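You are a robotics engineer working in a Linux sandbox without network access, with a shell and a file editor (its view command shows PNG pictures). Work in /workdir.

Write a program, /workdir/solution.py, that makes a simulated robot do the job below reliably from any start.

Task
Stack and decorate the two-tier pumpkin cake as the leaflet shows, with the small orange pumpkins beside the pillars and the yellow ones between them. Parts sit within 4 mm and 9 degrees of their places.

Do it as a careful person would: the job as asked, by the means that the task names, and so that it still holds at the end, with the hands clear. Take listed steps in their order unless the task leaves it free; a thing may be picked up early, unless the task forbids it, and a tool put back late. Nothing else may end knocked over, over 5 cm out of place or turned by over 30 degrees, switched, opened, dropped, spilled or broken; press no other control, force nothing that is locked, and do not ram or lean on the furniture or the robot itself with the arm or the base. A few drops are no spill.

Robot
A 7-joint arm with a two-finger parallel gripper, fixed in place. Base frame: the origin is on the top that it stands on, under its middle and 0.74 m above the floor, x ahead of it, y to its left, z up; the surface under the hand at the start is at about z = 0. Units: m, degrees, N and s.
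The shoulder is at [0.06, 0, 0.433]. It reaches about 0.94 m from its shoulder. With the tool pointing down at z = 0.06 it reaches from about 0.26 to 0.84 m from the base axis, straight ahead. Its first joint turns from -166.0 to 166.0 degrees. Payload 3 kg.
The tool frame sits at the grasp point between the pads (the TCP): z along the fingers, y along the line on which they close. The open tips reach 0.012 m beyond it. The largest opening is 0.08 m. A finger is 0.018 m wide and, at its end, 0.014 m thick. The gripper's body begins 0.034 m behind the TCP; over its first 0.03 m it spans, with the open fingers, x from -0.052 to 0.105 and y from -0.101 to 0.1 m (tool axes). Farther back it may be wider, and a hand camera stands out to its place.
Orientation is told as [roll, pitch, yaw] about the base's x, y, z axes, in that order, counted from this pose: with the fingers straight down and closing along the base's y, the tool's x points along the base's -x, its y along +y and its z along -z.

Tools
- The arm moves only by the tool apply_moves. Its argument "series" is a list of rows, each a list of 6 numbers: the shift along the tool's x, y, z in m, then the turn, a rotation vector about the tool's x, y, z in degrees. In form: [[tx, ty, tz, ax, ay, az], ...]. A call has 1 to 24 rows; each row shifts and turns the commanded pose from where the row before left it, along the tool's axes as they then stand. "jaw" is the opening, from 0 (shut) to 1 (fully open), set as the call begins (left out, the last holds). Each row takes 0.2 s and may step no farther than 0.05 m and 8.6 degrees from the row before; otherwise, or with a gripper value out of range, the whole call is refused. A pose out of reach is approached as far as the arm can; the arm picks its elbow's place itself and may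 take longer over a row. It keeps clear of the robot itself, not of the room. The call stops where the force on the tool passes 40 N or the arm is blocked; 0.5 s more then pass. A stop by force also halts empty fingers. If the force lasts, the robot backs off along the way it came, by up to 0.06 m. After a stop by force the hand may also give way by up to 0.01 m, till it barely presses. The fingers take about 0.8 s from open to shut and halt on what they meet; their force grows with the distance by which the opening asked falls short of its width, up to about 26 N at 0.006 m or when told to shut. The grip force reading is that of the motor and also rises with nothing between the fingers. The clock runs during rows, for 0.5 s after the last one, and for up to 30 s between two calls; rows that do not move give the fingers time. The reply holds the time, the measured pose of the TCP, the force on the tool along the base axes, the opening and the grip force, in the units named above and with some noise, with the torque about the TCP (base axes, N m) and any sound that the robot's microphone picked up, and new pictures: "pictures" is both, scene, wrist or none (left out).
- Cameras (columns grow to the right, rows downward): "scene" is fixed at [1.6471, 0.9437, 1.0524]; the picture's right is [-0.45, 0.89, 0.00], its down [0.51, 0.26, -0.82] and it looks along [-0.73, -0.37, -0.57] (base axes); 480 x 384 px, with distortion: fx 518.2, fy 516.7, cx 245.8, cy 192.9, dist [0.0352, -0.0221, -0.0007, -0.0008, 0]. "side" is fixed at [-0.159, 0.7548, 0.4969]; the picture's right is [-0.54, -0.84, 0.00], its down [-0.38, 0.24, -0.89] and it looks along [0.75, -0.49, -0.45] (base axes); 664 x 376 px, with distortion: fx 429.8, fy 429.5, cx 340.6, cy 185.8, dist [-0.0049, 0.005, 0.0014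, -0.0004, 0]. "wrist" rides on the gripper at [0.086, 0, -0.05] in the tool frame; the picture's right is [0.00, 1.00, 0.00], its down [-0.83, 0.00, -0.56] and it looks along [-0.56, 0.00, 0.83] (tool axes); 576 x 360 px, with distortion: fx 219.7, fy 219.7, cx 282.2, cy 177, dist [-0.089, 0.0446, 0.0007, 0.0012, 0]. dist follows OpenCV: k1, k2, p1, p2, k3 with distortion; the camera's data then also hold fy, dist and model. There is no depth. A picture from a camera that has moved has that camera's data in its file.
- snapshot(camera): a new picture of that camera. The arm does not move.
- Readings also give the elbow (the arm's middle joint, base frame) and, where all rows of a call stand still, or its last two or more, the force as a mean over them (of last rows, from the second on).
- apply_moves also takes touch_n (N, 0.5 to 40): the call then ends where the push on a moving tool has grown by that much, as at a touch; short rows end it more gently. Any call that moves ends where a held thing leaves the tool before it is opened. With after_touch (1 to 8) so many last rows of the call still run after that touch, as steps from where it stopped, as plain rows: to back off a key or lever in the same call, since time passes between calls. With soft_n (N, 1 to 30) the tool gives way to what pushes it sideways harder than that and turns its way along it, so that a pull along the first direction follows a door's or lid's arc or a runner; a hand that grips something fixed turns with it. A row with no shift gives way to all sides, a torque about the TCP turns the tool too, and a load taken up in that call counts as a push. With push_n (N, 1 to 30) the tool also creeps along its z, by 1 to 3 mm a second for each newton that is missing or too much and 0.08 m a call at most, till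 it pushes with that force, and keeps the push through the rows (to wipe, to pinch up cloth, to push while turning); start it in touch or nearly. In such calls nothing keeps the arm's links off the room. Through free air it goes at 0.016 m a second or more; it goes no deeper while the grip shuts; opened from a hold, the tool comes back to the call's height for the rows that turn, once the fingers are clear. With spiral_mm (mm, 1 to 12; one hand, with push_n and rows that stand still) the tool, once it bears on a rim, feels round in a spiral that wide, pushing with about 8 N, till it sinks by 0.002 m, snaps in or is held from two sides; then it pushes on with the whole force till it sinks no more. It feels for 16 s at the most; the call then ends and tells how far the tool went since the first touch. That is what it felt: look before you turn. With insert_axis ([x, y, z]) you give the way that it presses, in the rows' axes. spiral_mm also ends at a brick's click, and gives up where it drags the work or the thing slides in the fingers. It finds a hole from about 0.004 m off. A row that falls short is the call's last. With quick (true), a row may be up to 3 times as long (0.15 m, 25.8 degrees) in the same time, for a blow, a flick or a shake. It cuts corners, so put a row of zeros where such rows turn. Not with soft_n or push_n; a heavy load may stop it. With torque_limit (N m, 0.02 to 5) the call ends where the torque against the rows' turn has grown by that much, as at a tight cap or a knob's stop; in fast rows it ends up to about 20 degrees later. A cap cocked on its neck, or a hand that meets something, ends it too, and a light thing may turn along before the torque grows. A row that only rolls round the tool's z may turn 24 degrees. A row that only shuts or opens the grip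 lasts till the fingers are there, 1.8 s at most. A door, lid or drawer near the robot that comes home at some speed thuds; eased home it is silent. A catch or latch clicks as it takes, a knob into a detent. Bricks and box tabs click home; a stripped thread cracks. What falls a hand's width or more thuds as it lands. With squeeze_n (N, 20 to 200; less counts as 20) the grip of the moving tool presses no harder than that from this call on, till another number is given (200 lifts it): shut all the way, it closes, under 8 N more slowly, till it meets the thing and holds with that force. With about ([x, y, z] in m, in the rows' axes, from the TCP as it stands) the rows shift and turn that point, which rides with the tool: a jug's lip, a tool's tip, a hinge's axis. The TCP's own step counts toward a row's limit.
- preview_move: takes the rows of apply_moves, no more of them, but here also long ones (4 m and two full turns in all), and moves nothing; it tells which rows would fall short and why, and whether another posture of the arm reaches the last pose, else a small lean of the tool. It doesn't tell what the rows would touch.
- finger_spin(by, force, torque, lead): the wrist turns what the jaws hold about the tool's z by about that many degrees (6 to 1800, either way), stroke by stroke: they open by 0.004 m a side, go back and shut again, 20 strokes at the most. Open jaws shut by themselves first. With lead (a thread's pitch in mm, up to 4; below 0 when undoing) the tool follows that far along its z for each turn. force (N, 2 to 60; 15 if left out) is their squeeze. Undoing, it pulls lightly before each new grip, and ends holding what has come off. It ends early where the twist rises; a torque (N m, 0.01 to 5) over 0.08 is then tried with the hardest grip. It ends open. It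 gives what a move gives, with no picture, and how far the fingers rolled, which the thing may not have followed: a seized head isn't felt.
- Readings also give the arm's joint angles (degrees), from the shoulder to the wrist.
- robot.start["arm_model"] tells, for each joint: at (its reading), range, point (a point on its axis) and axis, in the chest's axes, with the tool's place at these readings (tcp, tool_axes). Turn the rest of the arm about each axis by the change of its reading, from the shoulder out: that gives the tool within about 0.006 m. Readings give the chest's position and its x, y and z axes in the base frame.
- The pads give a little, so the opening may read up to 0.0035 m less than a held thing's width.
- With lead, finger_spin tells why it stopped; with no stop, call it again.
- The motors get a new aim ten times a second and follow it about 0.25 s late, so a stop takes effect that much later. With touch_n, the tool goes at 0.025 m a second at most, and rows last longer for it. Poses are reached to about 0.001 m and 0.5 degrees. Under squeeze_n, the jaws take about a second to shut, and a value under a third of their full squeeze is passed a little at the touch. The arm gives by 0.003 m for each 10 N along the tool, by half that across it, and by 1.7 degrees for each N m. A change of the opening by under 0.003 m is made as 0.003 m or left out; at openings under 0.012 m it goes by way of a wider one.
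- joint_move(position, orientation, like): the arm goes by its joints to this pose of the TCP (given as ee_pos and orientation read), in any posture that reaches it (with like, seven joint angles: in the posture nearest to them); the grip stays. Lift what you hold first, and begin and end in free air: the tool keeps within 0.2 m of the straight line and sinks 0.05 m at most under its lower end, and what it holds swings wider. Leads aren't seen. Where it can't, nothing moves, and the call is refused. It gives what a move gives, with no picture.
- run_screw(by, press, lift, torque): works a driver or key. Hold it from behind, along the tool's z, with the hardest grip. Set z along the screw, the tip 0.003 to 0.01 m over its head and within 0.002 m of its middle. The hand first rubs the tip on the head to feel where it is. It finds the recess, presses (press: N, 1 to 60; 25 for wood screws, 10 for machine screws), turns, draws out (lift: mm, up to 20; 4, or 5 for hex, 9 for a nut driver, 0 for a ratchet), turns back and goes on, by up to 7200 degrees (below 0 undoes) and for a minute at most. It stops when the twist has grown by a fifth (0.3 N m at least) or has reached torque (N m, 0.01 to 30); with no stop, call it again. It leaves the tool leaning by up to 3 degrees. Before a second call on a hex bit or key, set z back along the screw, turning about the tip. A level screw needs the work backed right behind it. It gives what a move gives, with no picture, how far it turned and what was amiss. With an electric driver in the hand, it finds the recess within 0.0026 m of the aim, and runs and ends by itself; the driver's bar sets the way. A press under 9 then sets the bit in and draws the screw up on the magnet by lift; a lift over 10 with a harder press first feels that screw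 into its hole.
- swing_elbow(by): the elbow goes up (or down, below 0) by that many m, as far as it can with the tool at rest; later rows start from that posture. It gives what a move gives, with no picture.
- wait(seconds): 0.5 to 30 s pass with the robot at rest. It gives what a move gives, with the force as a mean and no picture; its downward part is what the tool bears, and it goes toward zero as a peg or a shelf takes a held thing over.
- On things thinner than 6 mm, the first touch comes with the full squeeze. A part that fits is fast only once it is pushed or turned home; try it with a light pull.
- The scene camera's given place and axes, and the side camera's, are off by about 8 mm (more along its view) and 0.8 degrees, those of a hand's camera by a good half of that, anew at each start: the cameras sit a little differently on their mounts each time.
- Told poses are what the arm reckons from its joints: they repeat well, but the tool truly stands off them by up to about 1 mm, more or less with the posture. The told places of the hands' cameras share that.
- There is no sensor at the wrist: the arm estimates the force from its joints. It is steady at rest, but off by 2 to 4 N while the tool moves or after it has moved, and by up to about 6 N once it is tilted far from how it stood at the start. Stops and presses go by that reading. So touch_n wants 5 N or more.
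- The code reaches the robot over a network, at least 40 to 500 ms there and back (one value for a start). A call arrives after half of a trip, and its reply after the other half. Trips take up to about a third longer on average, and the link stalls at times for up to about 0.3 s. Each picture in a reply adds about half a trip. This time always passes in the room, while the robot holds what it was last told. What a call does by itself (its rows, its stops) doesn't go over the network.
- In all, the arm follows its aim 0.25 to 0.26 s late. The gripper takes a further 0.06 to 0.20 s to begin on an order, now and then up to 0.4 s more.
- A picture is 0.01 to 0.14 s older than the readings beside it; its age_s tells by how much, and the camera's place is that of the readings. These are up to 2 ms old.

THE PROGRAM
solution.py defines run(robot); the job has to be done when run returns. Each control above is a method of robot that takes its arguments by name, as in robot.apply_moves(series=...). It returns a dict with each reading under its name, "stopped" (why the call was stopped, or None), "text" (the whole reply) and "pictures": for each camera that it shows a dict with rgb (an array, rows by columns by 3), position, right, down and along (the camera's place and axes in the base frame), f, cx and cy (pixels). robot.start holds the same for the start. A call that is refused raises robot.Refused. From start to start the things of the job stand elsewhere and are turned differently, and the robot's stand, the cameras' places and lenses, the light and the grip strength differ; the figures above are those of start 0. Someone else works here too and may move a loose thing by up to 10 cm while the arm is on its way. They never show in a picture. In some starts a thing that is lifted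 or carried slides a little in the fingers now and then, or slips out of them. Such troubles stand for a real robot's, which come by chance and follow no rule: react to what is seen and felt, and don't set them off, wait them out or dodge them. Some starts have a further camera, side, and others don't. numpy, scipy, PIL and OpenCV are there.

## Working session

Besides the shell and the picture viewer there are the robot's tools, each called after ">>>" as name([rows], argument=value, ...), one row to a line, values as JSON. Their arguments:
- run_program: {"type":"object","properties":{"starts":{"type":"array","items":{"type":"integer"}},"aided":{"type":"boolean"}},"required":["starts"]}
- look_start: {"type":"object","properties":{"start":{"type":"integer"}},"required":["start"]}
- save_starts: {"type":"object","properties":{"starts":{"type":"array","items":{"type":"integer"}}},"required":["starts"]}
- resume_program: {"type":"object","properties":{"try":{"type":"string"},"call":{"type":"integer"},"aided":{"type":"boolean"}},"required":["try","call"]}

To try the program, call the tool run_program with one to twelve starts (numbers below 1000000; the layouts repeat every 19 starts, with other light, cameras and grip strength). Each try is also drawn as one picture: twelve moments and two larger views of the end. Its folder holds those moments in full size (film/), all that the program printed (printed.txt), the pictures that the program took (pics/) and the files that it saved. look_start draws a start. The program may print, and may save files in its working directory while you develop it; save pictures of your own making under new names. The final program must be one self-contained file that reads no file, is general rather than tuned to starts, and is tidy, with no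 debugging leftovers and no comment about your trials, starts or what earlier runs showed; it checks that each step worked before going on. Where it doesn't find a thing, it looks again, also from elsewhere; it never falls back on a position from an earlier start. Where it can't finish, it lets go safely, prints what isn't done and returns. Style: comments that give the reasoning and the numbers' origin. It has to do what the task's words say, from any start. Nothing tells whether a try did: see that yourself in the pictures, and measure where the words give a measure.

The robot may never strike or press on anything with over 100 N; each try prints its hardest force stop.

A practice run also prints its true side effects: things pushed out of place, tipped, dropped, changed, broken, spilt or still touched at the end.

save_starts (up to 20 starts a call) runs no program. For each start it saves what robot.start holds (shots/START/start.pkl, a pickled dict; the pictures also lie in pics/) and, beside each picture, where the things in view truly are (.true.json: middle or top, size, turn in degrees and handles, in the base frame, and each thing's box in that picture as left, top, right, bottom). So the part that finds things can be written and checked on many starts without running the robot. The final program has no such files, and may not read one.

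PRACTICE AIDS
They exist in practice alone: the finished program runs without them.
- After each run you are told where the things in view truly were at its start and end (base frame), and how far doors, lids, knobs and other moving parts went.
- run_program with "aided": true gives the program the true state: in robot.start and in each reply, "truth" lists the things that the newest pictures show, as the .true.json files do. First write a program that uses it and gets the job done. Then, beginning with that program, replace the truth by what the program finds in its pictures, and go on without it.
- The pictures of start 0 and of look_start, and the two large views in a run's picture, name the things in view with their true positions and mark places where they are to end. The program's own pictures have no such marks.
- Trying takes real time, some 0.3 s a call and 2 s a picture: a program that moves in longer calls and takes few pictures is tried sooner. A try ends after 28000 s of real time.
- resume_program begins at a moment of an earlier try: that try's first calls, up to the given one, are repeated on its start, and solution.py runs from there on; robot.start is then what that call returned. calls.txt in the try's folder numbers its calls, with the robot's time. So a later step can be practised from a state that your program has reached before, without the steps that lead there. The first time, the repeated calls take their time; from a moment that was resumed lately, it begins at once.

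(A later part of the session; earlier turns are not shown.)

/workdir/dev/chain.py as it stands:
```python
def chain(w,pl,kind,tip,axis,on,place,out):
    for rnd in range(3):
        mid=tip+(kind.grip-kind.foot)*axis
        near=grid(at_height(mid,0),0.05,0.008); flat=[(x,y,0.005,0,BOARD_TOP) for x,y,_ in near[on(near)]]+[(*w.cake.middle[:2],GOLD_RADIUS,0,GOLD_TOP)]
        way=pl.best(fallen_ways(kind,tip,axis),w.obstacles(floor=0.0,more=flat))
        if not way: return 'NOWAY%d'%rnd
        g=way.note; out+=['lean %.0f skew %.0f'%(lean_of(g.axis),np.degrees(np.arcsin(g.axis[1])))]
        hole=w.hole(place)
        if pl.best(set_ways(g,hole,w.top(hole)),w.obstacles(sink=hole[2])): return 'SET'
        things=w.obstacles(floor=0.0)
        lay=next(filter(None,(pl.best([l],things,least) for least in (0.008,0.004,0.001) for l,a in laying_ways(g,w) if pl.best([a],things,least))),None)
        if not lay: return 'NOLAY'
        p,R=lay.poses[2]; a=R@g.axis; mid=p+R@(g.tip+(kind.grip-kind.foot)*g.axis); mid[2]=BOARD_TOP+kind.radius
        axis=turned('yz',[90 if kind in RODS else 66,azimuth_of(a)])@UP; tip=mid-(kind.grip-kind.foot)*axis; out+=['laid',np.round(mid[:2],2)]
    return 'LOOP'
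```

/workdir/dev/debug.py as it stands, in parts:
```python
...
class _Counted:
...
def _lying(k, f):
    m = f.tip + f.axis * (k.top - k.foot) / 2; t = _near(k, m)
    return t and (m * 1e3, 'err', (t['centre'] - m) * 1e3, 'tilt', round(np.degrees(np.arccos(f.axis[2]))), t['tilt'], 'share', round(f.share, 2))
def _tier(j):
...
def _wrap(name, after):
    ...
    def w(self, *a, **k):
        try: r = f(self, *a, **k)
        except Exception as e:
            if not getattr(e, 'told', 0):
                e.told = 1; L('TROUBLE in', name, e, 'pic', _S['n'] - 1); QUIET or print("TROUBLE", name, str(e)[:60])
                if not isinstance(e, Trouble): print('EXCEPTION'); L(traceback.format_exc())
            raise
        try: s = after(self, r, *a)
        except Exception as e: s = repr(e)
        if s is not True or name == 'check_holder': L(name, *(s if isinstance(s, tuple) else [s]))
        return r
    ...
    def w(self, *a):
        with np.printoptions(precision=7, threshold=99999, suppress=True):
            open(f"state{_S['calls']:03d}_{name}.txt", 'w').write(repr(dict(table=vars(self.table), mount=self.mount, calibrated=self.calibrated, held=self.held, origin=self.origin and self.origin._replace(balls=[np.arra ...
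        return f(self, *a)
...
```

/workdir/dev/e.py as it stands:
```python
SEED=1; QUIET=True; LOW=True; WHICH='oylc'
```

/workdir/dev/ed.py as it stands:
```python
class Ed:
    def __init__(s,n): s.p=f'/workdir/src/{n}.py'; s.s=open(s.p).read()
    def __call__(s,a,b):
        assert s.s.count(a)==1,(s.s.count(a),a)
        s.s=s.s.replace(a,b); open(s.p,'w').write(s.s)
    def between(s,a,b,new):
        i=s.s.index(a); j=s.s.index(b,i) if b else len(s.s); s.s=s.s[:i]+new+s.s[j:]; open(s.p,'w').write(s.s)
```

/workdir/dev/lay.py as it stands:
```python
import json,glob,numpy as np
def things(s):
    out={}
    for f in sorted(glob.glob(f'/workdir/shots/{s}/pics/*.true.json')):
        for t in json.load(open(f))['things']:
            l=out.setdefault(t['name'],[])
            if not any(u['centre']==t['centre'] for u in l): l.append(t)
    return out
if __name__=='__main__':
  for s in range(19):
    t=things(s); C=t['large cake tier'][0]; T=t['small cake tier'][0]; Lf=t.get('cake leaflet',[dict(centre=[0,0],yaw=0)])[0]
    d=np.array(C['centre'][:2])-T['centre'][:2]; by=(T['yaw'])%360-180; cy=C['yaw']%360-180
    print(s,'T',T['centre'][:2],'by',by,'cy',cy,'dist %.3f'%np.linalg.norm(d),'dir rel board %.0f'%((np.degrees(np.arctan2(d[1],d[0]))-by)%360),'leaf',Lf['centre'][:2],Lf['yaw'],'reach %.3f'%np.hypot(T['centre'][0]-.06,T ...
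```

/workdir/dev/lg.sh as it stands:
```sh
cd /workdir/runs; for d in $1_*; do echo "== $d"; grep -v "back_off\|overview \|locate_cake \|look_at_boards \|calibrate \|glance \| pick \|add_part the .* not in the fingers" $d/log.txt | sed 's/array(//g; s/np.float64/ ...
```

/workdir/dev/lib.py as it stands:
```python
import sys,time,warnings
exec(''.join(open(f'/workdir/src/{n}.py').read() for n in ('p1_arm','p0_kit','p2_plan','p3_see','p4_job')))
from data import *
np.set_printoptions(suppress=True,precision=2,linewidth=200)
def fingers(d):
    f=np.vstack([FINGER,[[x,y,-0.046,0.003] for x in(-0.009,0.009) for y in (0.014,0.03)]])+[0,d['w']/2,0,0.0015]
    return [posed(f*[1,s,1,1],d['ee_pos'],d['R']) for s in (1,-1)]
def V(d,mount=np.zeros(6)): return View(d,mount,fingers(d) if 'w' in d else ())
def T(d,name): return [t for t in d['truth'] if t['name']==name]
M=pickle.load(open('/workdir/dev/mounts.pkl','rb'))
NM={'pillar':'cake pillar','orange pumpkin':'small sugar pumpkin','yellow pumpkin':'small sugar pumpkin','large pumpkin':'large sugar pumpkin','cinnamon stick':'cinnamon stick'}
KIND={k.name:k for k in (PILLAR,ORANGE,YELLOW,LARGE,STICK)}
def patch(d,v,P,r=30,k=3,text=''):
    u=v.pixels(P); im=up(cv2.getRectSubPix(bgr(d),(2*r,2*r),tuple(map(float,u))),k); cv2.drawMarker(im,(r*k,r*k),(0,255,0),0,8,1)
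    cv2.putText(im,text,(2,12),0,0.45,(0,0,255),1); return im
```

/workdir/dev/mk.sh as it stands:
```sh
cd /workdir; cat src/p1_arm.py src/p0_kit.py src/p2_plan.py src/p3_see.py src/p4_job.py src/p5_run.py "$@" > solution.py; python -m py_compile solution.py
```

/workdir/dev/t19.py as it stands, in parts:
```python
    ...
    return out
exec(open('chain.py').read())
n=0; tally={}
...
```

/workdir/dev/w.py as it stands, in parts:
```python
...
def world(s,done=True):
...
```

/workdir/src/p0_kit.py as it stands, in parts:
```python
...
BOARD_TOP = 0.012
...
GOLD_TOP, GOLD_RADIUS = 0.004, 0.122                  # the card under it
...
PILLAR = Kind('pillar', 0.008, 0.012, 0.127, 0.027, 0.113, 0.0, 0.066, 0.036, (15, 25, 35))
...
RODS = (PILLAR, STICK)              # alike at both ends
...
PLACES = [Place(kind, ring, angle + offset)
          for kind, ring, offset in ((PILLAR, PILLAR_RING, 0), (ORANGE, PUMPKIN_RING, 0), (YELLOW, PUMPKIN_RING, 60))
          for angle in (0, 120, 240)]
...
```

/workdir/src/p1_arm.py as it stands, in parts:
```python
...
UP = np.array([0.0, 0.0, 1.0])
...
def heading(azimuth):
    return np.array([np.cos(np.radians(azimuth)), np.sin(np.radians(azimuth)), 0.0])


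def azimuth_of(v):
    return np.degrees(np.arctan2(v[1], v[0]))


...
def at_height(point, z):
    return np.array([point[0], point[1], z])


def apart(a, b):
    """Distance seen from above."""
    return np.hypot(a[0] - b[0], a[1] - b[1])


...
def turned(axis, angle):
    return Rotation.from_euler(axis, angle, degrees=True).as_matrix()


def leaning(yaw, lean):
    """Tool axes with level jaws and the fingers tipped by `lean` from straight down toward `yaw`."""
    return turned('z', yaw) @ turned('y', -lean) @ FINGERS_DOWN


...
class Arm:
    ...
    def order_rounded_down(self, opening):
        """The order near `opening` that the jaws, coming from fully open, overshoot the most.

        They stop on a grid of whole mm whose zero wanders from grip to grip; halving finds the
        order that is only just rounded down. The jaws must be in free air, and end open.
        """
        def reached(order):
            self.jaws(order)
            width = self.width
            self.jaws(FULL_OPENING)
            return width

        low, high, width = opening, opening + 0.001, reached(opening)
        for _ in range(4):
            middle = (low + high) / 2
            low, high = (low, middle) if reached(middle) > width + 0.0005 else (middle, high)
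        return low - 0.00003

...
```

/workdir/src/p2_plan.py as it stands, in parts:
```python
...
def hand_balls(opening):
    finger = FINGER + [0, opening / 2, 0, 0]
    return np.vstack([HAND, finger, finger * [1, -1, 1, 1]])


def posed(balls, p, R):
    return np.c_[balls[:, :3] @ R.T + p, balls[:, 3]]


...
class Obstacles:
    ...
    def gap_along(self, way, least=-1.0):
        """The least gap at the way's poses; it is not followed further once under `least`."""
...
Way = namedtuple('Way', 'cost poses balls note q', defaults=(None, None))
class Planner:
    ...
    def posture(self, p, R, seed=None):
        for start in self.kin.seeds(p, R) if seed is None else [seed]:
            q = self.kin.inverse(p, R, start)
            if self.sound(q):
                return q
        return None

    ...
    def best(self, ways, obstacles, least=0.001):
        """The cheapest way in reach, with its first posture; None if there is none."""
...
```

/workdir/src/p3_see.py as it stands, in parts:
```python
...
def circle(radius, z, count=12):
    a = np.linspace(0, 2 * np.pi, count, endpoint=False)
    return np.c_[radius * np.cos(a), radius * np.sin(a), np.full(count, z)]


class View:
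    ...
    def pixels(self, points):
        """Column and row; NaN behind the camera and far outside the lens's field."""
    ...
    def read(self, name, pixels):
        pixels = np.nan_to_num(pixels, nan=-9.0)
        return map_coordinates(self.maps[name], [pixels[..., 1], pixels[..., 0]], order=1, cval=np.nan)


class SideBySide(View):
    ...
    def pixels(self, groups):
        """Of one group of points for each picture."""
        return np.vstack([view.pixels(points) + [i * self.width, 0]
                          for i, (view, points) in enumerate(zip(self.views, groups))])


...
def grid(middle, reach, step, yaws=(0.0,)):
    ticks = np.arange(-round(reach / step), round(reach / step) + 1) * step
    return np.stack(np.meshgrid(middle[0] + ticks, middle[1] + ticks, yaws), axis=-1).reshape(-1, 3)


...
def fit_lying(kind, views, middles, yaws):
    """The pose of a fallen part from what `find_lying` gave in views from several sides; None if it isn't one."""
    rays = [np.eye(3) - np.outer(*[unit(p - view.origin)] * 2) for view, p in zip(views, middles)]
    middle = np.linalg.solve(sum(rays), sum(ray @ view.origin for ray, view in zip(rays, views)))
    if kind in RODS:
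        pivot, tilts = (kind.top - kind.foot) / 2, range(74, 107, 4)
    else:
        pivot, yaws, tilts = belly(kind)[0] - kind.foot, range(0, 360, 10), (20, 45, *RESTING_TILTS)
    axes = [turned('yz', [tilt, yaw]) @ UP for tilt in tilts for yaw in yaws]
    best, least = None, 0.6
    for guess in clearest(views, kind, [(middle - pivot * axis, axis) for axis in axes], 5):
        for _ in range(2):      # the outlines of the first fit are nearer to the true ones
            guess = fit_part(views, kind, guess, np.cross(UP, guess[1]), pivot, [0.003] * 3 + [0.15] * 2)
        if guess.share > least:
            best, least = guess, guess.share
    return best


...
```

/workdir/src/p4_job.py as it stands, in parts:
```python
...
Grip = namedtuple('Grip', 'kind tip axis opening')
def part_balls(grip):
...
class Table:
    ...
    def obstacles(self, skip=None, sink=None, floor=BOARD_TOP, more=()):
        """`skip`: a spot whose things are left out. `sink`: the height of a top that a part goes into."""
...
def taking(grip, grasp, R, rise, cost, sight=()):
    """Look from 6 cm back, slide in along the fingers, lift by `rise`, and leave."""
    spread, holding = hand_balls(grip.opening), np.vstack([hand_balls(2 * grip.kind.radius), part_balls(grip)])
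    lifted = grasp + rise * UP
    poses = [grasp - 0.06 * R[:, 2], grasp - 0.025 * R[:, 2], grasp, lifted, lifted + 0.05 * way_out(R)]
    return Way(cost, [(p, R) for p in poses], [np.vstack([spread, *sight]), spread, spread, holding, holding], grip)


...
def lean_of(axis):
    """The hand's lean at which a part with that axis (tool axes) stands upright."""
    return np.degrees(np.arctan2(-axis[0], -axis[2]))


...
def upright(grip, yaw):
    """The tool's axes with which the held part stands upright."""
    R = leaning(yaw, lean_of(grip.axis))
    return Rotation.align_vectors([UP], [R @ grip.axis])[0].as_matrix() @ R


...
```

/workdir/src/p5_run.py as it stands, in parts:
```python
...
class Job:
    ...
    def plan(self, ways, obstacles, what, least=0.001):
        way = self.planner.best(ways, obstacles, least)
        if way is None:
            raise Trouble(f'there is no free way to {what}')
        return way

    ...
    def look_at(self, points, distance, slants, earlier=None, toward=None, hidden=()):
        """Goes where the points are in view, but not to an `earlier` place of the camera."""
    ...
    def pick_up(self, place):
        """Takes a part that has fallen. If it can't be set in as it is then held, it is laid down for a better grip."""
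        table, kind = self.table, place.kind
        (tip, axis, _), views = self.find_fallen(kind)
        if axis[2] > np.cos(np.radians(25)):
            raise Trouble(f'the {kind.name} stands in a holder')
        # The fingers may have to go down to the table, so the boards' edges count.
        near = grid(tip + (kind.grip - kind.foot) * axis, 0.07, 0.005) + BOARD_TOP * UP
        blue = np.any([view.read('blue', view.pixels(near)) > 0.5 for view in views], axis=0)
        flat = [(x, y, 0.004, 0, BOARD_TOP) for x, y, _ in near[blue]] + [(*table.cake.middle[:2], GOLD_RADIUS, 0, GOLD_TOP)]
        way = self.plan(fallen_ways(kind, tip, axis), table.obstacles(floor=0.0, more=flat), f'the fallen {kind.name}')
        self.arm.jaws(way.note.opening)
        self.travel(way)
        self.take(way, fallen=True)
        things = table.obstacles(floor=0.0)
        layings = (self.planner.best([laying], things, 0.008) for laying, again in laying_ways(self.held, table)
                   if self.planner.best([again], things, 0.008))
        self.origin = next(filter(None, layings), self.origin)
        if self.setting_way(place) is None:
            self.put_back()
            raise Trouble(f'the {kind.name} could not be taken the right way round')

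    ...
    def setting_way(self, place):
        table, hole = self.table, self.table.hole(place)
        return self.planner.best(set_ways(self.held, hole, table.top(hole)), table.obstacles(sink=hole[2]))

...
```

```bash
cd /workdir/dev; python3 - <<'EOF'
from ed import Ed
e=Ed('p4_job')
e.between('def fallen_ways(','def upright(','''LAYING_LEANS = (-45, 25)    # beyond these the camera, or the box opposite it, meets the ground before the fingers


def awkwardness(grip):
    """At the cake the hand can lean by 60 degrees and list by 10. Held otherwise, a pumpkin has to be laid down again,
    if possible on its pick, as only from there it can be taken well."""
    lean = lean_of(grip.axis)
    if grip.kind in RODS or abs(lean) < 61 and abs(grip.axis[1]) < 0.18:
        return abs(lean + 15) / 30
    tilt = tilt_of(leaning(0, np.clip(lean, *LAYING_LEANS)) @ grip.axis)
    return 5 + np.clip((tilt - ON_PICK) / 8, 0, 3) + 3 * grip.axis[1] ** 2


def fallen_ways(kind, tip, axis):
    """At best the jaws close across its axis, and the hand then has to lean little at the cake.

    Where there is no room for that, a rod is taken nearer to its middle and a pumpkin askew.
    """
    length, narrow = kind.top - kind.foot, 2 * kind.radius + 0.01
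    if kind in RODS:
        holds = itertools.product([(tip, axis), (tip + length * axis, -axis)], length * np.array([0, 0.18, 0.36]), [0])
    else:
        holds = itertools.product([(tip, axis)], [0], range(-80, 81, 10))
    for ((tip, axis), lower, skew), turn, lean, short, opening in itertools.product(
            holds, (0, 180), range(-42, 43, 6), (0.0, 0.003, 0.006, 0.009), (kind.opening, narrow)):
        R = leaning(azimuth_of(axis) + turn + skew, lean)
        grasp = tip + (kind.grip - kind.foot - lower) * axis - short * R[:, 2]
        grip = Grip(kind, R.T @ (tip - grasp), R.T @ axis, opening)
        cost = awkwardness(grip) + short / 0.004 + (opening == narrow) + lower / 0.01 + abs(skew) / 40
        if (part_balls(grip) @ [0, 0, 1, -1]).min() > -0.033:       # clear of the gripper's body
            yield taking(grip, grasp, R, 0.02, cost)


def laying_ways(grip, patches):
    """Pairs of ways: to lay the held part on a board, and to take it from its top end again."""
    kind, spots = grip.kind, np.vstack(patches)
    inside = [spot for spot in spots if (np.linalg.norm(spots - spot, axis=1) < 0.05).sum() > 14]
    part, hand = part_balls(grip), hand_balls(grip.opening)

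    def depth(balls, lean):
        return (balls[:, 3] - balls[:, :3] @ leaning(0, lean)[2]).max()

    def upset(lean, resting):
        """Degrees off a resting tilt, and mm that it drops as the hand meets the board first."""
        drop = max(0.0, depth(hand, lean) - depth(part, lean))
        off = abs(tilt_of(leaning(0, lean) @ grip.axis) - resting)
        return max(off, 3 * off - 30) + 2000 * drop + abs(lean) / 5 + 50 * (resting == ON_STEM)

    choices = itertools.product(range(*LAYING_LEANS), (ON_FLANK,) if kind in RODS else (ON_PICK, ON_STEM))
    lean, resting = min(choices, key=lambda choice: upset(*choice))
    for spot, yaw in itertools.product(inside, range(0, 360, 20)):
        R = leaning(yaw, lean)
        grasp = at_height(spot, BOARD_TOP + 0.002 + max(depth(part, lean), depth(hand, lean)))
        lying = at_height(grasp + R @ (grip.tip + (kind.grip - kind.foot) * grip.axis), BOARD_TOP + 0.018)
        again = leaning(azimuth_of(R @ grip.axis), -36 if resting == ON_STEM else -18)
        yield (taking(grip, grasp, R, 0.01, 0.0),
               Way(0.0, [(lying - back * again[:, 2], again) for back in (0.06, 0)], [hand] * 2))


''')
e=Ed('p1_arm')
e('''def wrap(''','''def tilt_of(axis):
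    return np.degrees(np.arccos(np.clip(axis[2], -1, 1)))


def wrap(''')
e=Ed('p0_kit')
e('''RESTING_TILTS = (66, 90, 136)       # a fallen pumpkin lies on its pick, its flank or its stem''','''ON_PICK, ON_FLANK, ON_STEM = 66, 90, 136        # the tilts at which a fallen pumpkin comes to rest''')
e=Ed('p5_run')
e.between('''        things = table.obstacles(floor=0.0)
        layings''','''        if self.setting_way(place) is None:''','''        self.origin = self.laying_way() or way
''')
e('''    def check_holder(self):''','''    def laying_way(self):
        """To the roomiest spot from which the held part can be taken well, else to any."""
        things = self.table.obstacles(floor=0.0)
        pairs = sorted(laying_ways(self.held, self.table.patches), key=lambda pair: -min(map(things.gap_along, pair)))
        for ways in pairs + [pair[:1] for pair in pairs]:
            if all(self.planner.best([way], things) for way in ways[::-1]):
                return ways[0]
        return None

    def check_holder(self):''')
e('''        if axis[2] > np.cos(np.radians(25)):''','''        if tilt_of(axis) < 25:''')
e('''            view = self.look_at(at_height(spot, 0) + circle(0.18, 0), 0.36, (5, 15, 28), earlier)
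''','''            try:
                view = self.look_at(at_height(spot, 0) + circle(0.18, 0), 0.36, (5, 15, 28), earlier)
            except Trouble:
                continue
''')
EOF
grep -n "RESTING_TILTS" ../src/*.py; sed -i 's/RESTING_TILTS/(ON_PICK, ON_FLANK, ON_STEM)/' ../src/p3_see.py
python3 - <<'EOF'
s=open('chain.py').read()
a=s.index("        lay=next"); b=s.index("        if not lay")
s=s[:a]+'''        pairs=sorted(laying_ways(g,w.patches),key=lambda pair:-min(map(things.gap_along,pair)))
        lay=next((ways for ways in pairs+[p[:1] for p in pairs] if all(pl.best([x],things) for x in ways[::-1])),None)
        if lay: out+=[len(lay)]; lay=lay[0]
'''+s[b:]
s=s.replace("else 66,","else 66 if tilt_of(a)<88 else 136,").replace('range(3)','range(4)')
open('chain.py','w').write(s)
EOF
(timeout 570 python3 t19.py 1 o 16 v > o1 2>&1 &  timeout 570 python3 t19.py 2 o 16 v > o2 2>&1; wait); cat o1 o2 | sed 's/lean //g; s/skew //g'| cut -c1-150
```

```text
../src/p3_see.py:389:        pivot, yaws, tilts = belly(kind)[0] - kind.foot, range(0, 360, 10), (20, 45, *RESTING_TILTS)
15 ora 4 66 board [0.23 0.39] 65 -18 2 laid [0.69 0.28] -60 9 SET 92s
13 ora 4 66 board [0.14 0.38] -54 36 2 laid [0.66 0.35] -48 -0 SET 79s
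15 ora 3 66 board [0.16 0.4 ] 63 27 2 laid [0.69 0.28] -60 0 SET 59s
13 ora 6 66 table [0.1  0.45] -48 52 2 laid [0.66 0.35] -48 0 SET 54s
15 ora 5 136 board [0.14 0.33] -118 32 1 laid [0.15 0.36] -60 9 SET 84s
15 ora 5 136 board [0.22 0.39] -114 -14 2 laid [0.69 0.28] 42 0 SET 68s
3 ora 7 66 table [0.07 0.26] NOWAY0 8s
15 ora 6 66 board [0.18 0.34] -54 0 SET 43s
15 ora 4 66 board [0.18 0.23] 29 -18 2 laid [0.69 0.27] -60 9 SET 88s
3 ora 6 136 table [0.09 0.25] NOWAY0 12s
3 ora 4 136 board [0.09 0.38] 94 7 2 laid [0.67 0.34] 54 -0 2 laid [0.67 0.32] 36 -0 2 laid [0.67 0.32] -60 9 SET 160s
15 ora 5 66 board [0.16 0.33] -60 -9 SET 31s
13 ora 6 66 board [0.15 0.26] 78 -36 2 laid [0.7  0.39] -48 -0 SET 68s
3 ora 8 66 board [0.21 0.36] -60 0 SET 41s
15 ora 7 136 board [0.11 0.26] 108 -14 2 laid [0.69 0.28] -54 -9 SET 58s
3 ora 7 136 board [0.24 0.34] -110 20 2 laid [0.16 0.32] -60 -0 SET 89s
```

```bash
cd /workdir/dev; python3 - <<'EOF'
from ed import Ed
e=Ed('p2_plan')
e.between('''        ranked = []
''','''            postures = []
''','''        best = None
        for way in sorted(ways, key=lambda w: w.cost):
            if best and way.cost >= best.cost:
                break
            gap = min(self.AMPLE, obstacles.gap_along(way, least))
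            way = way._replace(cost=way.cost + 2 * (1 - gap / self.AMPLE) ** 2)
            if gap < least or best and way.cost >= best.cost:
                continue
''')
e('''def hand_balls(opening):''','''@functools.lru_cache(maxsize=16)
def hand_balls(opening):''')
e=Ed('p1_arm')
e('import itertools\n','import functools\nimport itertools\n')
e=Ed('p5_run')
e.between('''        # The fingers may have to go down''','''        way = self.plan(fallen_ways''','''        # The fingers may have to go down to the table, so the boards count, and nearby their very edges.
        middle = at_height(tip + (kind.grip - kind.foot) * axis, 0)
        near = grid(middle, 0.06, 0.006) + BOARD_TOP * UP
        blue = np.any([view.read('blue', view.pixels(near)) > 0.5 for view in views], axis=0)
        flat = [(*table.cake.middle[:2], GOLD_RADIUS, 0, GOLD_TOP)] + [(*p[:2], 0.0045, 0, BOARD_TOP) for p in near[blue]]
        flat += [(*p[:2], 0.02, 0, BOARD_TOP) for p in np.vstack(table.patches) if 0.07 < apart(p, middle) < 0.14]
''')
EOF
sed -n '/^def grid/,/^$/p;/^def blue_patches/,/^$/p' ../src/p3_see.py; (timeout 570 python3 t19.py 1 o 8 v > o1 2>&1 &  timeout 570 python3 t19.py 3 p 14 v > o2 2>&1; wait); cat o1 o2 | sed 's/lean //g; s/skew //g'| cut -c1-150
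```

```text
def grid(middle, reach, step, yaws=(0.0,)):
    ticks = np.arange(-round(reach / step), round(reach / step) + 1) * step
    return np.stack(np.meshgrid(middle[0] + ticks, middle[1] + ticks, yaws), axis=-1).reshape(-1, 3)

def blue_patches(view, middle):
    """The two boards that flank the cake, each as the points of the table that it covers."""
    poses = grid(middle, 0.5, 0.02)
    side = round(len(poses) ** 0.5)
    blue = view.read('blue', view.pixels(poses + BOARD_TOP * UP)).reshape(side, side) > 0.5
    count, labels = cv2.connectedComponents(cv2.dilate(blue.astype(np.uint8), np.ones((2, 2))))
    patches = [poses[((labels == label) & blue).ravel()] for label in range(1, count)]
    patches = [p for p in patches if len(p) > 25 and apart(p.mean(axis=0), middle) < 0.45]
    return sorted(patches, key=len)[-2:]

15 ora 4 66 board [0.23 0.39] 65 -18 2 laid [0.69 0.28] -60 9 SET 33s
13 ora 4 66 board [0.14 0.38] -54 36 2 laid [0.66 0.35] -48 -0 SET 38s
15 ora 3 66 board [0.16 0.4 ] 63 27 2 laid [0.69 0.28] -60 0 SET 24s
13 ora 6 66 table [0.1  0.45] -48 52 2 laid [0.66 0.35] -48 0 SET 28s
15 ora 5 136 board [0.14 0.33] -118 32 1 laid [0.15 0.36] -60 9 SET 40s
15 ora 5 136 board [0.22 0.39] -114 -14 2 laid [0.69 0.28] 42 0 SET 18s
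3 ora 7 66 table [0.07 0.26] NOWAY0 7s
15 ora 6 66 board [0.18 0.34] -54 0 SET 3s
{'SET': 7, 'NOWAY0': 1}
3 pil 2 90 board [0.64 0.32] NOWAY0 7s
13 pil 2 90 table [0.71 0.44] NOWAY0 10s
3 pil 0 90 table [0.6  0.35] NOWAY0 5s
3 pil 2 90 board [0.73 0.33] -96 0 SET 3s
13 pil 0 90 table [0.85 0.4 ] NOWAY0 9s
3 pil 1 90 table [0.61 0.36] -90 -0 SET 2s
13 pil 0 90 board [0.79 0.31] NOWAY0 5s
15 pil 0 90 table [0.76 0.37] NOWAY0 4s
3 pil 2 90 board [0.71 0.34] NOWAY0 10s
3 pil 1 90 table [0.63 0.43] 90 0 2 laid [0.65 0.32] 90 0 2 laid [0.65 0.32] 90 0 2 laid [0.65 0.32] 90 0 2 laid [0.65 0.32] LOOP 58s
15 pil 0 90 table [0.7  0.35] -102 -0 1 laid [0.25 0.17] -108 -0 1 laid [0.27 0.28] -90 -0 SET 35s
15 pil 2 90 table [0.81 0.39] NOWAY0 7s
13 pil 0 90 table [0.64 0.45] -90 -0 SET 1s
3 pil 1 90 table [0.61 0.33] 60 -0 2 laid [0.81 0.15] -60 -0 SET 17s
{'NOWAY0': 8, 'SET': 5, 'LOOP': 1}
```

```bash
cd /workdir/dev; python3 - <<'EOF'
from ed import Ed
e=Ed('p4_job')
e.between('def fallen_ways(','def laying_ways(','''def fallen_holds(kind, tip, axis):
    """(point to take it at, its tip and axis once it is held, the hand's azimuth, the width to span, cost).

    At best the jaws close across its axis. Where there is no room for that, a pumpkin is taken
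    askew, and a rod nearer to its middle, where the closing pads (18 mm wide) also turn it into line.
    """
    length, reach = kind.top - kind.foot, kind.grip - kind.foot
    if kind not in RODS:
        for skew in range(-80, 81, 10):
            yield tip + reach * axis, tip, axis, azimuth_of(axis) + skew, 2 * kind.radius, abs(skew) / 40
        return
    for (tip, axis), lower, skew in itertools.product(
            [(tip, axis), (tip + length * axis, -axis)], length * np.array([0, 0.18, 0.36]), range(-45, 46, 15)):
        point, aligned = tip + (reach - lower) * axis, turned('z', skew) @ axis
        width = 2 * kind.radius / np.cos(np.radians(skew)) + 0.018 * np.tan(np.radians(abs(skew)))
        yield point, point - (reach - lower) * aligned, aligned, azimuth_of(aligned), width, lower / 0.01 + abs(skew) / 5


def fallen_ways(kind, tip, axis):
    for (point, held_tip, held_axis, yaw, width, cost), turn, lean, short, spare in itertools.product(
            fallen_holds(kind, tip, axis), (0, 180), range(-42, 43, 6), (0.0, 0.003, 0.006, 0.009), (0.016, 0.01)):
        R = leaning(yaw + turn, lean)
        grasp = point - short * R[:, 2]
        grip = Grip(kind, R.T @ (held_tip - grasp), R.T @ held_axis, width + spare)
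        if (part_balls(grip) @ [0, 0, 1, -1]).min() > -0.033:       # clear of the gripper's body
            yield taking(grip, grasp, R, 0.02, cost + awkwardness(grip) + short / 0.004 - spare / 0.006)


''')
EOF
(timeout 570 python3 t19.py 4 p 14 v > o1 2>&1 &  timeout 570 python3 t19.py 3 p 14 v > o2 2>&1; wait); cat o1 o2 | sed 's/lean //g; s/skew //g'| cut -c1-150
```

```text
13 pil 2 90 board [0.64 0.38] 102 0 2 laid [0.7  0.39] -66 -0 SET 15s
15 pil 0 90 board [0.87 0.32] NOWAY0 103s
13 pil 1 90 board [0.71 0.33] NOWAY0 40s
3 pil 0 90 board [0.78 0.36] NOWAY0 42s
13 pil 1 90 board [0.71 0.37] -102 -0 1 laid [0.76 0.39] -102 -0 1 laid [0.17 0.37] -90 -0 SET 52s
13 pil 0 90 board [0.69 0.42] 96 0 1 laid [0.16 0.35] 48 0 SET 21s
3 pil 0 90 board [0.76 0.36] 84 0 1 laid [0.2  0.28] -90 -0 SET 50s
15 pil 1 90 table [0.66 0.31] -90 0 SET 3s
3 pil 2 90 table [0.6  0.38] 108 0 2 laid [0.65 0.34] -84 -0 SET 16s
15 pil 1 90 table [0.89 0.37] NOWAY0 25s
13 pil 2 90 board [0.69 0.38] 90 -0 2 laid [0.7  0.39] -66 0 SET 17s
13 pil 0 90 board [0.75 0.33] NOWAY0 25s
3 pil 1 90 board [0.81 0.38] NOWAY0 37s
15 pil 0 90 board [0.73 0.32] -90 -0 SET 6s
{'SET': 8, 'NOWAY0': 6}
3 pil 2 90 board [0.64 0.32] 60 0 SET 20s
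13 pil 2 90 table [0.71 0.44] 102 -0 1 laid [0.68 0.34] 48 0 SET 65s
3 pil 0 90 table [0.6  0.35] -72 -0 2 laid [0.81 0.11] -66 -0 SET 38s
3 pil 2 90 board [0.73 0.33] -96 0 SET 3s
13 pil 0 90 table [0.85 0.4 ] NOWAY0 49s
3 pil 1 90 table [0.61 0.36] -90 -0 SET 3s
13 pil 0 90 board [0.79 0.31] NOWAY0 37s
15 pil 0 90 table [0.76 0.37] NOWAY0 26s
3 pil 2 90 board [0.71 0.34] -78 -0 2 laid [0.81 0.11] -66 -0 SET 53s
3 pil 1 90 table [0.63 0.43] 90 0 2 laid [0.65 0.32] 90 0 2 laid [0.65 0.32] 90 0 2 laid [0.65 0.32] 90 0 2 laid [0.65 0.32] LOOP 64s
15 pil 0 90 table [0.7  0.35] -102 -0 1 laid [0.25 0.17] -108 -0 1 laid [0.27 0.28] -90 -0 SET 39s
15 pil 2 90 table [0.81 0.39] NOWAY0 36s
13 pil 0 90 table [0.64 0.45] -90 -0 SET 2s
3 pil 1 90 table [0.61 0.33] 60 -0 2 laid [0.81 0.15] -60 -0 SET 16s
{'SET': 9, 'NOWAY0': 4, 'LOOP': 1}
```

```bash
cd /workdir/dev; cat > t23.py <<'EOF'
from w import *
w,pl=world(3); w.filled=set(PLACES[:1]); P=[e for e in w.holders if e[0] is PILLAR]
print([np.round(e[1],3) for e in P])
w.waiting+=[P[0]]; w.holders=[e for e in w.holders if e is not P[0]]
ob=w.obstacles(floor=BOARD_TOP); mid=np.array([0.65,0.32,0.02])
for az in range(0,360,30):
    axis=heading(az); tip=mid-0.101*axis
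    row=[]
    for lean,short in ((-18,0.009),(-6,0.009),(0,0.006)):
        R=leaning(az,lean); grasp=mid-short*R[:,2]; g=Grip(PILLAR,R.T@(tip-grasp),R.T@axis,0.026); way=taking(g,grasp,R,0.02,0)
        row+=[np.round([1e3*ob.gap(posed(b,p,R)) for (p,R),b in zip(way.poses,way.balls)]).astype(int), int(pl.posture(grasp,R) is not None)]
    print(az,*row)
EOF
python3 t23.py
```

```text
[array([0.66, 0.37, 0.  ]), array([0.72, 0.38, 0.  ]), array([0.79, 0.39, 0.  ])]
0 [  1 -13 -18 -15   6] 1 [ -3 -15 -18 -18   7] 1 [ -5 -10 -11 -10   5] 1
30 [ -8 -24 -28 -27   2] 1 [ -3 -18 -26 -23   4] 1 [  6 -19 -23 -23   4] 1
60 [-11 -18 -22 -15  -7] 1 [ -8 -15 -17 -17   2] 1 [ -6 -19 -21 -21   4] 1
90 [ -9 -10 -25  -8  -5] 1 [-4 -5 -5 -5  2] 1 [-3 -3 -6 -3  4] 1
120 [-11 -14 -17 -24 -14] 1 [  2  -7 -23 -24 -14] 1 [  7 -17 -27 -24 -14] 1
150 [ -4 -13 -13 -24 -11] 1 [ -4 -13 -20 -24 -11] 1 [ -5 -17 -24 -24 -11] 1
180 [17  3 -5 -5 11] 1 [ -1 -12 -17 -16   9] 1 [ -5 -10 -10 -10   5] 1
210 [ 20  -5 -13 -12  25] 1 [ 18 -15 -20 -20  18] 1 [  6 -19 -23 -23  11] 1
240 [ 10 -24 -29 -27   3] 1 [  9 -18 -25 -23   3] 1 [ 10 -19 -21 -21   3] 1
270 [ 10  -7 -15  -8  -7] 1 [ 8 -8 -9 -8 -7] 1 [ 8 -8 -8 -8 -7] 1
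300 [-2 -2 -9  0 17] 1 [19 13 -8  8 19] 1 [13  3 -9  3 17] 1
330 [-2 -2 -9  0 16] 1 [  5  -8 -10 -10  10] 1 [ -5 -15 -15 -15   5] 1
```

```bash
cd /workdir/dev; python3 - <<'EOF'
from ed import Ed
e=Ed('p4_job')
e('''def laying_ways(grip, patches):
    """Pairs of ways: to lay the held part on a board, and to take it from its top end again."""
    kind, spots = grip.kind, np.vstack(patches)
    inside = [spot for spot in spots if (np.linalg.norm(spots - spot, axis=1) < 0.05).sum() > 14]
''','''def laying_ways(grip, patches, found_at):
    """Pairs of ways: to lay the held part elsewhere on a board, and to take it from its top end again."""
    kind, spots = grip.kind, np.vstack(patches)
    inside = [p for p in spots if (np.linalg.norm(spots - p, axis=1) < 0.05).sum() > 14 and apart(p, found_at) > 0.04]
''')
e('BOARD_TOP + 0.018)','BOARD_TOP + kind.radius + 0.006)')
e=Ed('p5_run')
e('''        pairs = sorted(laying_ways(self.held, self.table.patches), key=lambda pair: -min(map(things.gap_along, pair)))
''','''        pairs = sorted(laying_ways(self.held, self.table.patches, self.arm.p),
                       key=lambda pair: -min(map(things.gap_along, pair)))
''')
EOF
sed -i 's/laying_ways(g,w.patches)/laying_ways(g,w.patches,mid)/' chain.py
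cd ..; echo "SEED=2; QUIET=True; LOW=True; WHICH='oylc'" > dev/e.py; sh dev/mk.sh dev/debug.py dev/drop.py dev/e.py
```

```text
(no output)
```

>>> run_program(starts=[3,9,12], aided=true)

```text
start 3: the program ran to its end; ended at 468 s after 282 calls; force stops 0; side effects: none; picture: runs/187_start3/film.png
truly, at the start (base frame, m): cake pillar middle [0.659, 0.374, 0.07], turned -175.0 degrees; cake pillar middle [0.724, 0.38, 0.07], turned -175.0 degrees; cake pillar middle [0.789, 0.385, 0.07], turned -175.0 degrees; small sugar pumpkin middle [0.244, 0.382, 0.036], turned -170.0 degrees; small sugar pumpkin middle [0.18, 0.371, 0.036], turned -170.0 degrees; small sugar pumpkin middle [0.191, 0.307, 0.036], turned -170.0 degrees; small sugar pumpkin middle [0.255, 0.318, 0.036], turned -170.0 degrees; small sugar pumpkin middle [0.116, 0.36, 0.036], turned -170.0 degrees; small sugar pumpkin middle [0.127, 0.296, 0.036], turned -170.0 degrees; small cake tier middle [0.736, 0.23, 0.073], turned -175.0 degrees; large sugar pumpkin middle [0.247, 0.22, 0.041], turned -170.0 degrees; cinnamon stick middle [0.164, 0.206, 0.032], turned -170.0 degrees; large cake tier middle [0.465, 0.255, 0.039], turned -180.0 degrees; cake leaflet middle [0.487, -0.025, 0.133], turned -176.0 degrees; tier board middle [0.733, 0.265, 0.026], turned -175.0 degrees; decoration board middle [0.199, 0.263, 0.017], turned -170.0 degrees
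truly, at the end (base frame, m): cake pillar middle [0.504, 0.278, 0.07], turned -126.0 degrees; cake pillar middle [0.425, 0.278, 0.07], turned -120.0 degrees; cake pillar middle [0.466, 0.21, 0.07], turned -106.0 degrees; small sugar pumpkin middle [0.156, 0.438, 0.022], turned -74.0 degrees; small sugar pumpkin middle [0.18, 0.371, 0.036], turned -170.0 degrees; small sugar pumpkin middle [0.32, 0.279, 0.017], turned 104.0 degrees; small sugar pumpkin middle [0.255, 0.318, 0.036], turned -170.0 degrees; small sugar pumpkin middle [0.535, 0.295, 0.08], turned 176.0 degrees; small sugar pumpkin middle [0.127, 0.296, 0.036], turned -170.0 degrees; small cake tier middle [0.736, 0.23, 0.073], turned -175.0 degrees; large sugar pumpkin middle [0.247, 0.22, 0.041], turned -170.0 degrees; cinnamon stick middle [0.164, 0.206, 0.032], turned -170.0 degrees; decoration board middle [0.199, 0.263, 0.017], turned -170.0 degrees; large cake tier middle [0.465, 0.255, 0.039], turned -180.0 degrees
GAVE UP orange pumpkin
GAVE UP orange pumpkin

start 9: the program ran to its end; ended at 1140 s after 559 calls; force stops 0; side effects: cake pumpkin on the floor; picture: runs/187_start9/film.png
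truly, at the start (base frame, m): cake pillar middle [0.726, -0.249, 0.07], turned 131.0 degrees; cake pillar middle [0.769, -0.297, 0.07], turned 131.0 degrees; cake pillar middle [0.812, -0.346, 0.07], turned 131.0 degrees; small sugar pumpkin middle [0.419, 0.075, 0.036], turned 138.0 degrees; small sugar pumpkin middle [0.371, 0.119, 0.036], turned 138.0 degrees; small sugar pumpkin middle [0.327, 0.071, 0.036], turned 138.0 degrees; small sugar pumpkin middle [0.375, 0.027, 0.036], turned 138.0 degrees; small sugar pumpkin middle [0.323, 0.163, 0.036], turned 138.0 degrees; small sugar pumpkin middle [0.279, 0.115, 0.036], turned 138.0 degrees; small cake tier middle [0.657, -0.397, 0.073], turned 131.0 degrees; large sugar pumpkin middle [0.293, -0.026, 0.041], turned 138.0 degrees; cinnamon stick middle [0.23, 0.031, 0.032], turned 138.0 degrees; decoration board middle [0.297, 0.037, 0.017], turned 138.0 degrees
truly, at the end (base frame, m): cake pillar middle [0.517, -0.195, 0.07], turned 164.0 degrees; cake pillar middle [0.463, -0.14, 0.07], turned -143.0 degrees; cake pillar middle [0.442, -0.215, 0.07], turned -156.0 degrees; small sugar pumpkin middle [0.552, -0.205, 0.08], turned 23.0 degrees; small sugar pumpkin middle [0.639, 0.189, -0.723], turned -163.0 degrees; small sugar pumpkin middle [0.453, -0.106, 0.08], turned -52.0 degrees; small sugar pumpkin middle [0.531, -0.127, 0.08], turned 122.0 degrees; small sugar pumpkin middle [0.154, 0.174, 0.01], turned 111.0 degrees; small sugar pumpkin middle [0.279, 0.115, 0.036], turned 146.0 degrees; small cake tier middle [0.657, -0.397, 0.073], turned 131.0 degrees; large sugar pumpkin middle [0.293, -0.026, 0.041], turned 138.0 degrees; cinnamon stick middle [0.23, 0.031, 0.032], turned 138.0 degrees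; decoration board middle [0.297, 0.037, 0.017], turned 138.0 degrees; large cake tier middle [0.474, -0.184, 0.039], turned 135.0 degrees
GAVE UP orange pumpkin
GAVE UP yellow pumpkin

start 12: the program ran to its end; ended at 1658 s after 704 calls; force stops 0; side effects: cake pumpkin on the floor; picture: runs/187_start12/film.png
truly, at the start (base frame, m): cake pillar middle [0.702, 0.316, 0.07], turned 179.0 degrees; cake pillar middle [0.767, 0.315, 0.07], turned 179.0 degrees; cake pillar middle [0.832, 0.315, 0.07], turned 179.0 degrees; small sugar pumpkin middle [0.264, 0.366, 0.036], turned -178.0 degrees; small sugar pumpkin middle [0.199, 0.364, 0.036], turned -178.0 degrees; small sugar pumpkin middle [0.202, 0.299, 0.036], turned -178.0 degrees; small sugar pumpkin middle [0.267, 0.302, 0.036], turned -178.0 degrees; small sugar pumpkin middle [0.134, 0.362, 0.036], turned -178.0 degrees; small sugar pumpkin middle [0.137, 0.297, 0.036], turned -178.0 degrees; small cake tier middle [0.766, 0.165, 0.073], turned 179.0 degrees; large sugar pumpkin middle [0.245, 0.206, 0.041], turned -178.0 degrees; cinnamon stick middle [0.16, 0.203, 0.032], turned -178.0 degrees; cake leaflet middle [0.483, -0.079, 0.133], turned 178.0 degrees; large cake tier middle [0.465, 0.205, 0.039], turned -180.0 degrees
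truly, at the end (base frame, m): cake pillar middle [0.465, 0.16, 0.07], turned -106.0 degrees; cake pillar middle [0.505, 0.228, 0.07], turned -134.0 degrees; cake pillar middle [0.426, 0.228, 0.07], turned -75.0 degrees; small sugar pumpkin middle [0.465, 0.124, 0.08], turned 64.0 degrees; small sugar pumpkin middle [0.535, 0.164, 0.08], turned 108.0 degrees; small sugar pumpkin middle [0.535, 0.245, 0.08], turned -173.0 degrees; small sugar pumpkin middle [0.465, 0.286, 0.08], turned -171.0 degrees; small sugar pumpkin middle [0.171, 1.736, -0.727], turned -89.0 degrees; small sugar pumpkin middle [0.051, 0.221, 0.013], turned 86.0 degrees; small cake tier middle [0.766, 0.165, 0.073], turned 179.0 degrees; large sugar pumpkin middle [0.245, 0.206, 0.041], turned -178.0 degrees; cinnamon stick middle [0.16, 0.203, 0.032], turned -178.0 degrees; decoration board middle [0.203, 0.254, 0.017], turned -178.0 degrees; large cake tier middle [0.465, 0.205, 0.039], turned 180.0 degrees
GAVE UP orange pumpkin
GAVE UP yellow pumpkin
```

```bash
cd /workdir; sh dev/lg.sh 187 | grep -v "check_holder False\|DONE pillar\|set_in .*0.127\|come_over" | sed "s/'err', //; s/'tilt', //; s/'share', //; s/orange pumpkin/or/; s/yellow pumpkin/ye/; s/could not be taken the right way round/RELAID/; s/TROUBLE in/T/" | cut -c1-100 | grep -v put_back\ $
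```

```text
== 187_start12
248 c122 DROP or [262.3 364.1 103.6]
251 c124 check_holder True
296 c152 set_in [ 0.4 -0.1] [0.058, 0.102] 0
296 c152 DONE or
318 c165 DROP or [137.3 363.2 115.6]
355 c181 T find_fallen no or was found pic 40
453 c225 set_in [-0.2 -0.2] [0.058, 0.102] 0
453 c225 DONE or
480 c237 T find_fallen no or was found pic 59
559 c269 T find_fallen no or was found pic 75
640 c301 T find_fallen no or was found pic 91
723 c333 T find_fallen no or was found pic 107
808 c365 T find_fallen no or was found pic 123
892 c397 T find_fallen no or was found pic 139
973 c429 T find_fallen no or was found pic 155
973 c429 GAVE UP or no orange pumpkin was found
996 c440 DROP ye [200.8 362.7 113.9]
998 c442 check_holder True
1046 c470 set_in [ 0. -0.2] [0.058, 0.102] 0
1046 c470 DONE ye
1069 c483 DROP ye [270.9 300.9 98.1]
1072 c485 check_holder True
1113 c511 set_in [-0.4 -0. ] [0.058, 0.102] 0
1113 c511 DONE ye
1131 c522 DROP ye [139.3 295. 112.1]
1225 c556 T find_fallen no ye was found pic 183
1499 c648 find_fallen ye ([459.7, 285.8, 94. ]), [ 5.3, 0.2, -14. ]), 140, 0, (0.77))
1499 c648 T pick_up there is no free way to the fallen ye pic 228
1657 c704 T find_fallen no ye was found pic 256
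1657 c704 GAVE UP ye no yellow pumpkin was found
== 187_start3
148 c102 DROP or [240.8 386.4 98.6]
167 c112 find_fallen or ([153.4, 440.7, 6. ]), [ 2.6, -2.7, 16. ]), 21, 180, (0.83))
167 c112 T pick_up the or stands in a holder pic 21
235 c146 find_fallen or ([156.4, 439.8, 5.8]), [-0.4, -1.8, 16.2]), 4, 180, (0.81))
235 c146 T pick_up the or stands in a holder pic 37
274 c165 find_fallen or ([153.6, 441. , 5.7]), [ 2.4, -3. , 16.3]), 20, 180, (0.8))
274 c165 T pick_up the or stands in a holder pic 46
274 c165 GAVE UP or the orange pumpkin stands in a holder
290 c176 DROP or [116.2 358.6 114.5]
292 c178 check_holder True
325 c204 set_in [ 0.3 -1.8] [0.058, 0.102] 0
325 c204 DONE or
341 c216 DROP or [192.3 309.9 103.1]
344 c218 check_holder True
352 c225 STOP apply_moves row 4: the held thing left the tool; the commanded pose is [0.6, 3.5, -1.0
373 c235 find_fallen or ([153.3, 440.7, 6.1]), [ 2.7, -2.7, 15.9]), 21, 180, (0.8))
373 c235 T pick_up the or stands in a holder pic 59
394 c246 STOP joint_move the held thing left the tool; the commanded pose is now the measured o [-1.
422 c259 find_fallen or ([153.7, 440.8, 6.1]), [ 2.3, -2.8, 15.9]), 21, 180, (0.77))
422 c259 T pick_up the or stands in a holder pic 70
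468 c282 find_fallen or ([153.6, 440.6, 6.2]), [ 2.4, -2.6, 15.8]), 21, 180, (0.79))
468 c282 T pick_up the or stands in a holder pic 81
468 c282 GAVE UP or the orange pumpkin stands in a holder
== 187_start9
166 c108 DROP or [416.6 76.4 102.3]
186 c118 find_fallen or ([521.2, 36.1, 9.8]), [-0.2, -0.1, 0.2]), 64, 66, (0.95))
204 c126 pick_up 0.0239 -58 [-27.1 0.2 18.9]
236 c144 set_in [-0.3 0. ] [0.058, 0.102] 0
236 c144 DONE or
254 c155 DROP or [324.4 159.2 105.2]
276 c165 find_fallen or ([154.7, 174.7, 8. ]), [-0.7, -0.7, 2. ]), 57, 66, (0.94))
276 c165 T pick_up there is no free way to the fallen or pic 30
361 c209 set_in [-0.5 -0.5] [0.058, 0.102] 0
361 c209 DONE or
417 c233 find_fallen or ([154.5, 174.6, 8.4]), [-0.5, -0.6, 1.6]), 57, 66, (0.92))
417 c233 T pick_up there is no free way to the fallen or pic 55
494 c265 find_fallen or ([154.8, 174.2, 9.3]), [-0.8, -0.2, 0.7]), 61, 66, (0.96))
494 c265 T pick_up there is no free way to the fallen or pic 71
585 c306 STOP joint_move the arm was blocked (arm near the robot's body); the commanded pose is [-1.
590 c306 T find_fallen no or was found pic 91
689 c350 find_fallen or ([154.9, 174.2, 9.3]), [-0.9, -0.2, 0.7]), 60, 66, (0.93))
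689 c350 T pick_up there is no free way to the fallen or pic 113
761 c382 find_fallen or ([154.7, 175.3, 7.6]), [-0.7, -1.3, 2.4]), 63, 66, (0.99))
761 c382 T pick_up there is no free way to the fallen or pic 129
864 c426 find_fallen or ([154.6, 174.8, 8.7]), [-0.6, -0.8, 1.3]), 56, 66, (0.94))
864 c426 T pick_up there is no free way to the fallen or pic 151
968 c470 find_fallen or ([154.3, 174.3, 9.1]), [-0.3, -0.3, 0.9]), 60, 66, (0.95))
968 c470 T pick_up there is no free way to the fallen or pic 173
968 c470 GAVE UP or there is no free way to the fallen orange pumpkin
994 c481 DROP ye [368.8 117.4 97.5]
1044 c503 T find_fallen no ye was found pic 185
1124 c548 set_in [-0.5 -0.4] [0.058, 0.102] 0
1124 c548 DONE ye
1140 c559 DROP ye [279.5 115.3 107.8]
1140 c559 T check_holder there is no free way to look from pic 199
1140 c559 T check_holder there is no free way to look from pic 199
1140 c559 T check_holder there is no free way to look from pic 199
1140 c559 T check_holder there is no free way to look from pic 199
1140 c559 T check_holder there is no free way to look from pic 199
1140 c559 T check_holder there is no free way to look from pic 199
1140 c559 GAVE UP ye there is no free way to look from
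```

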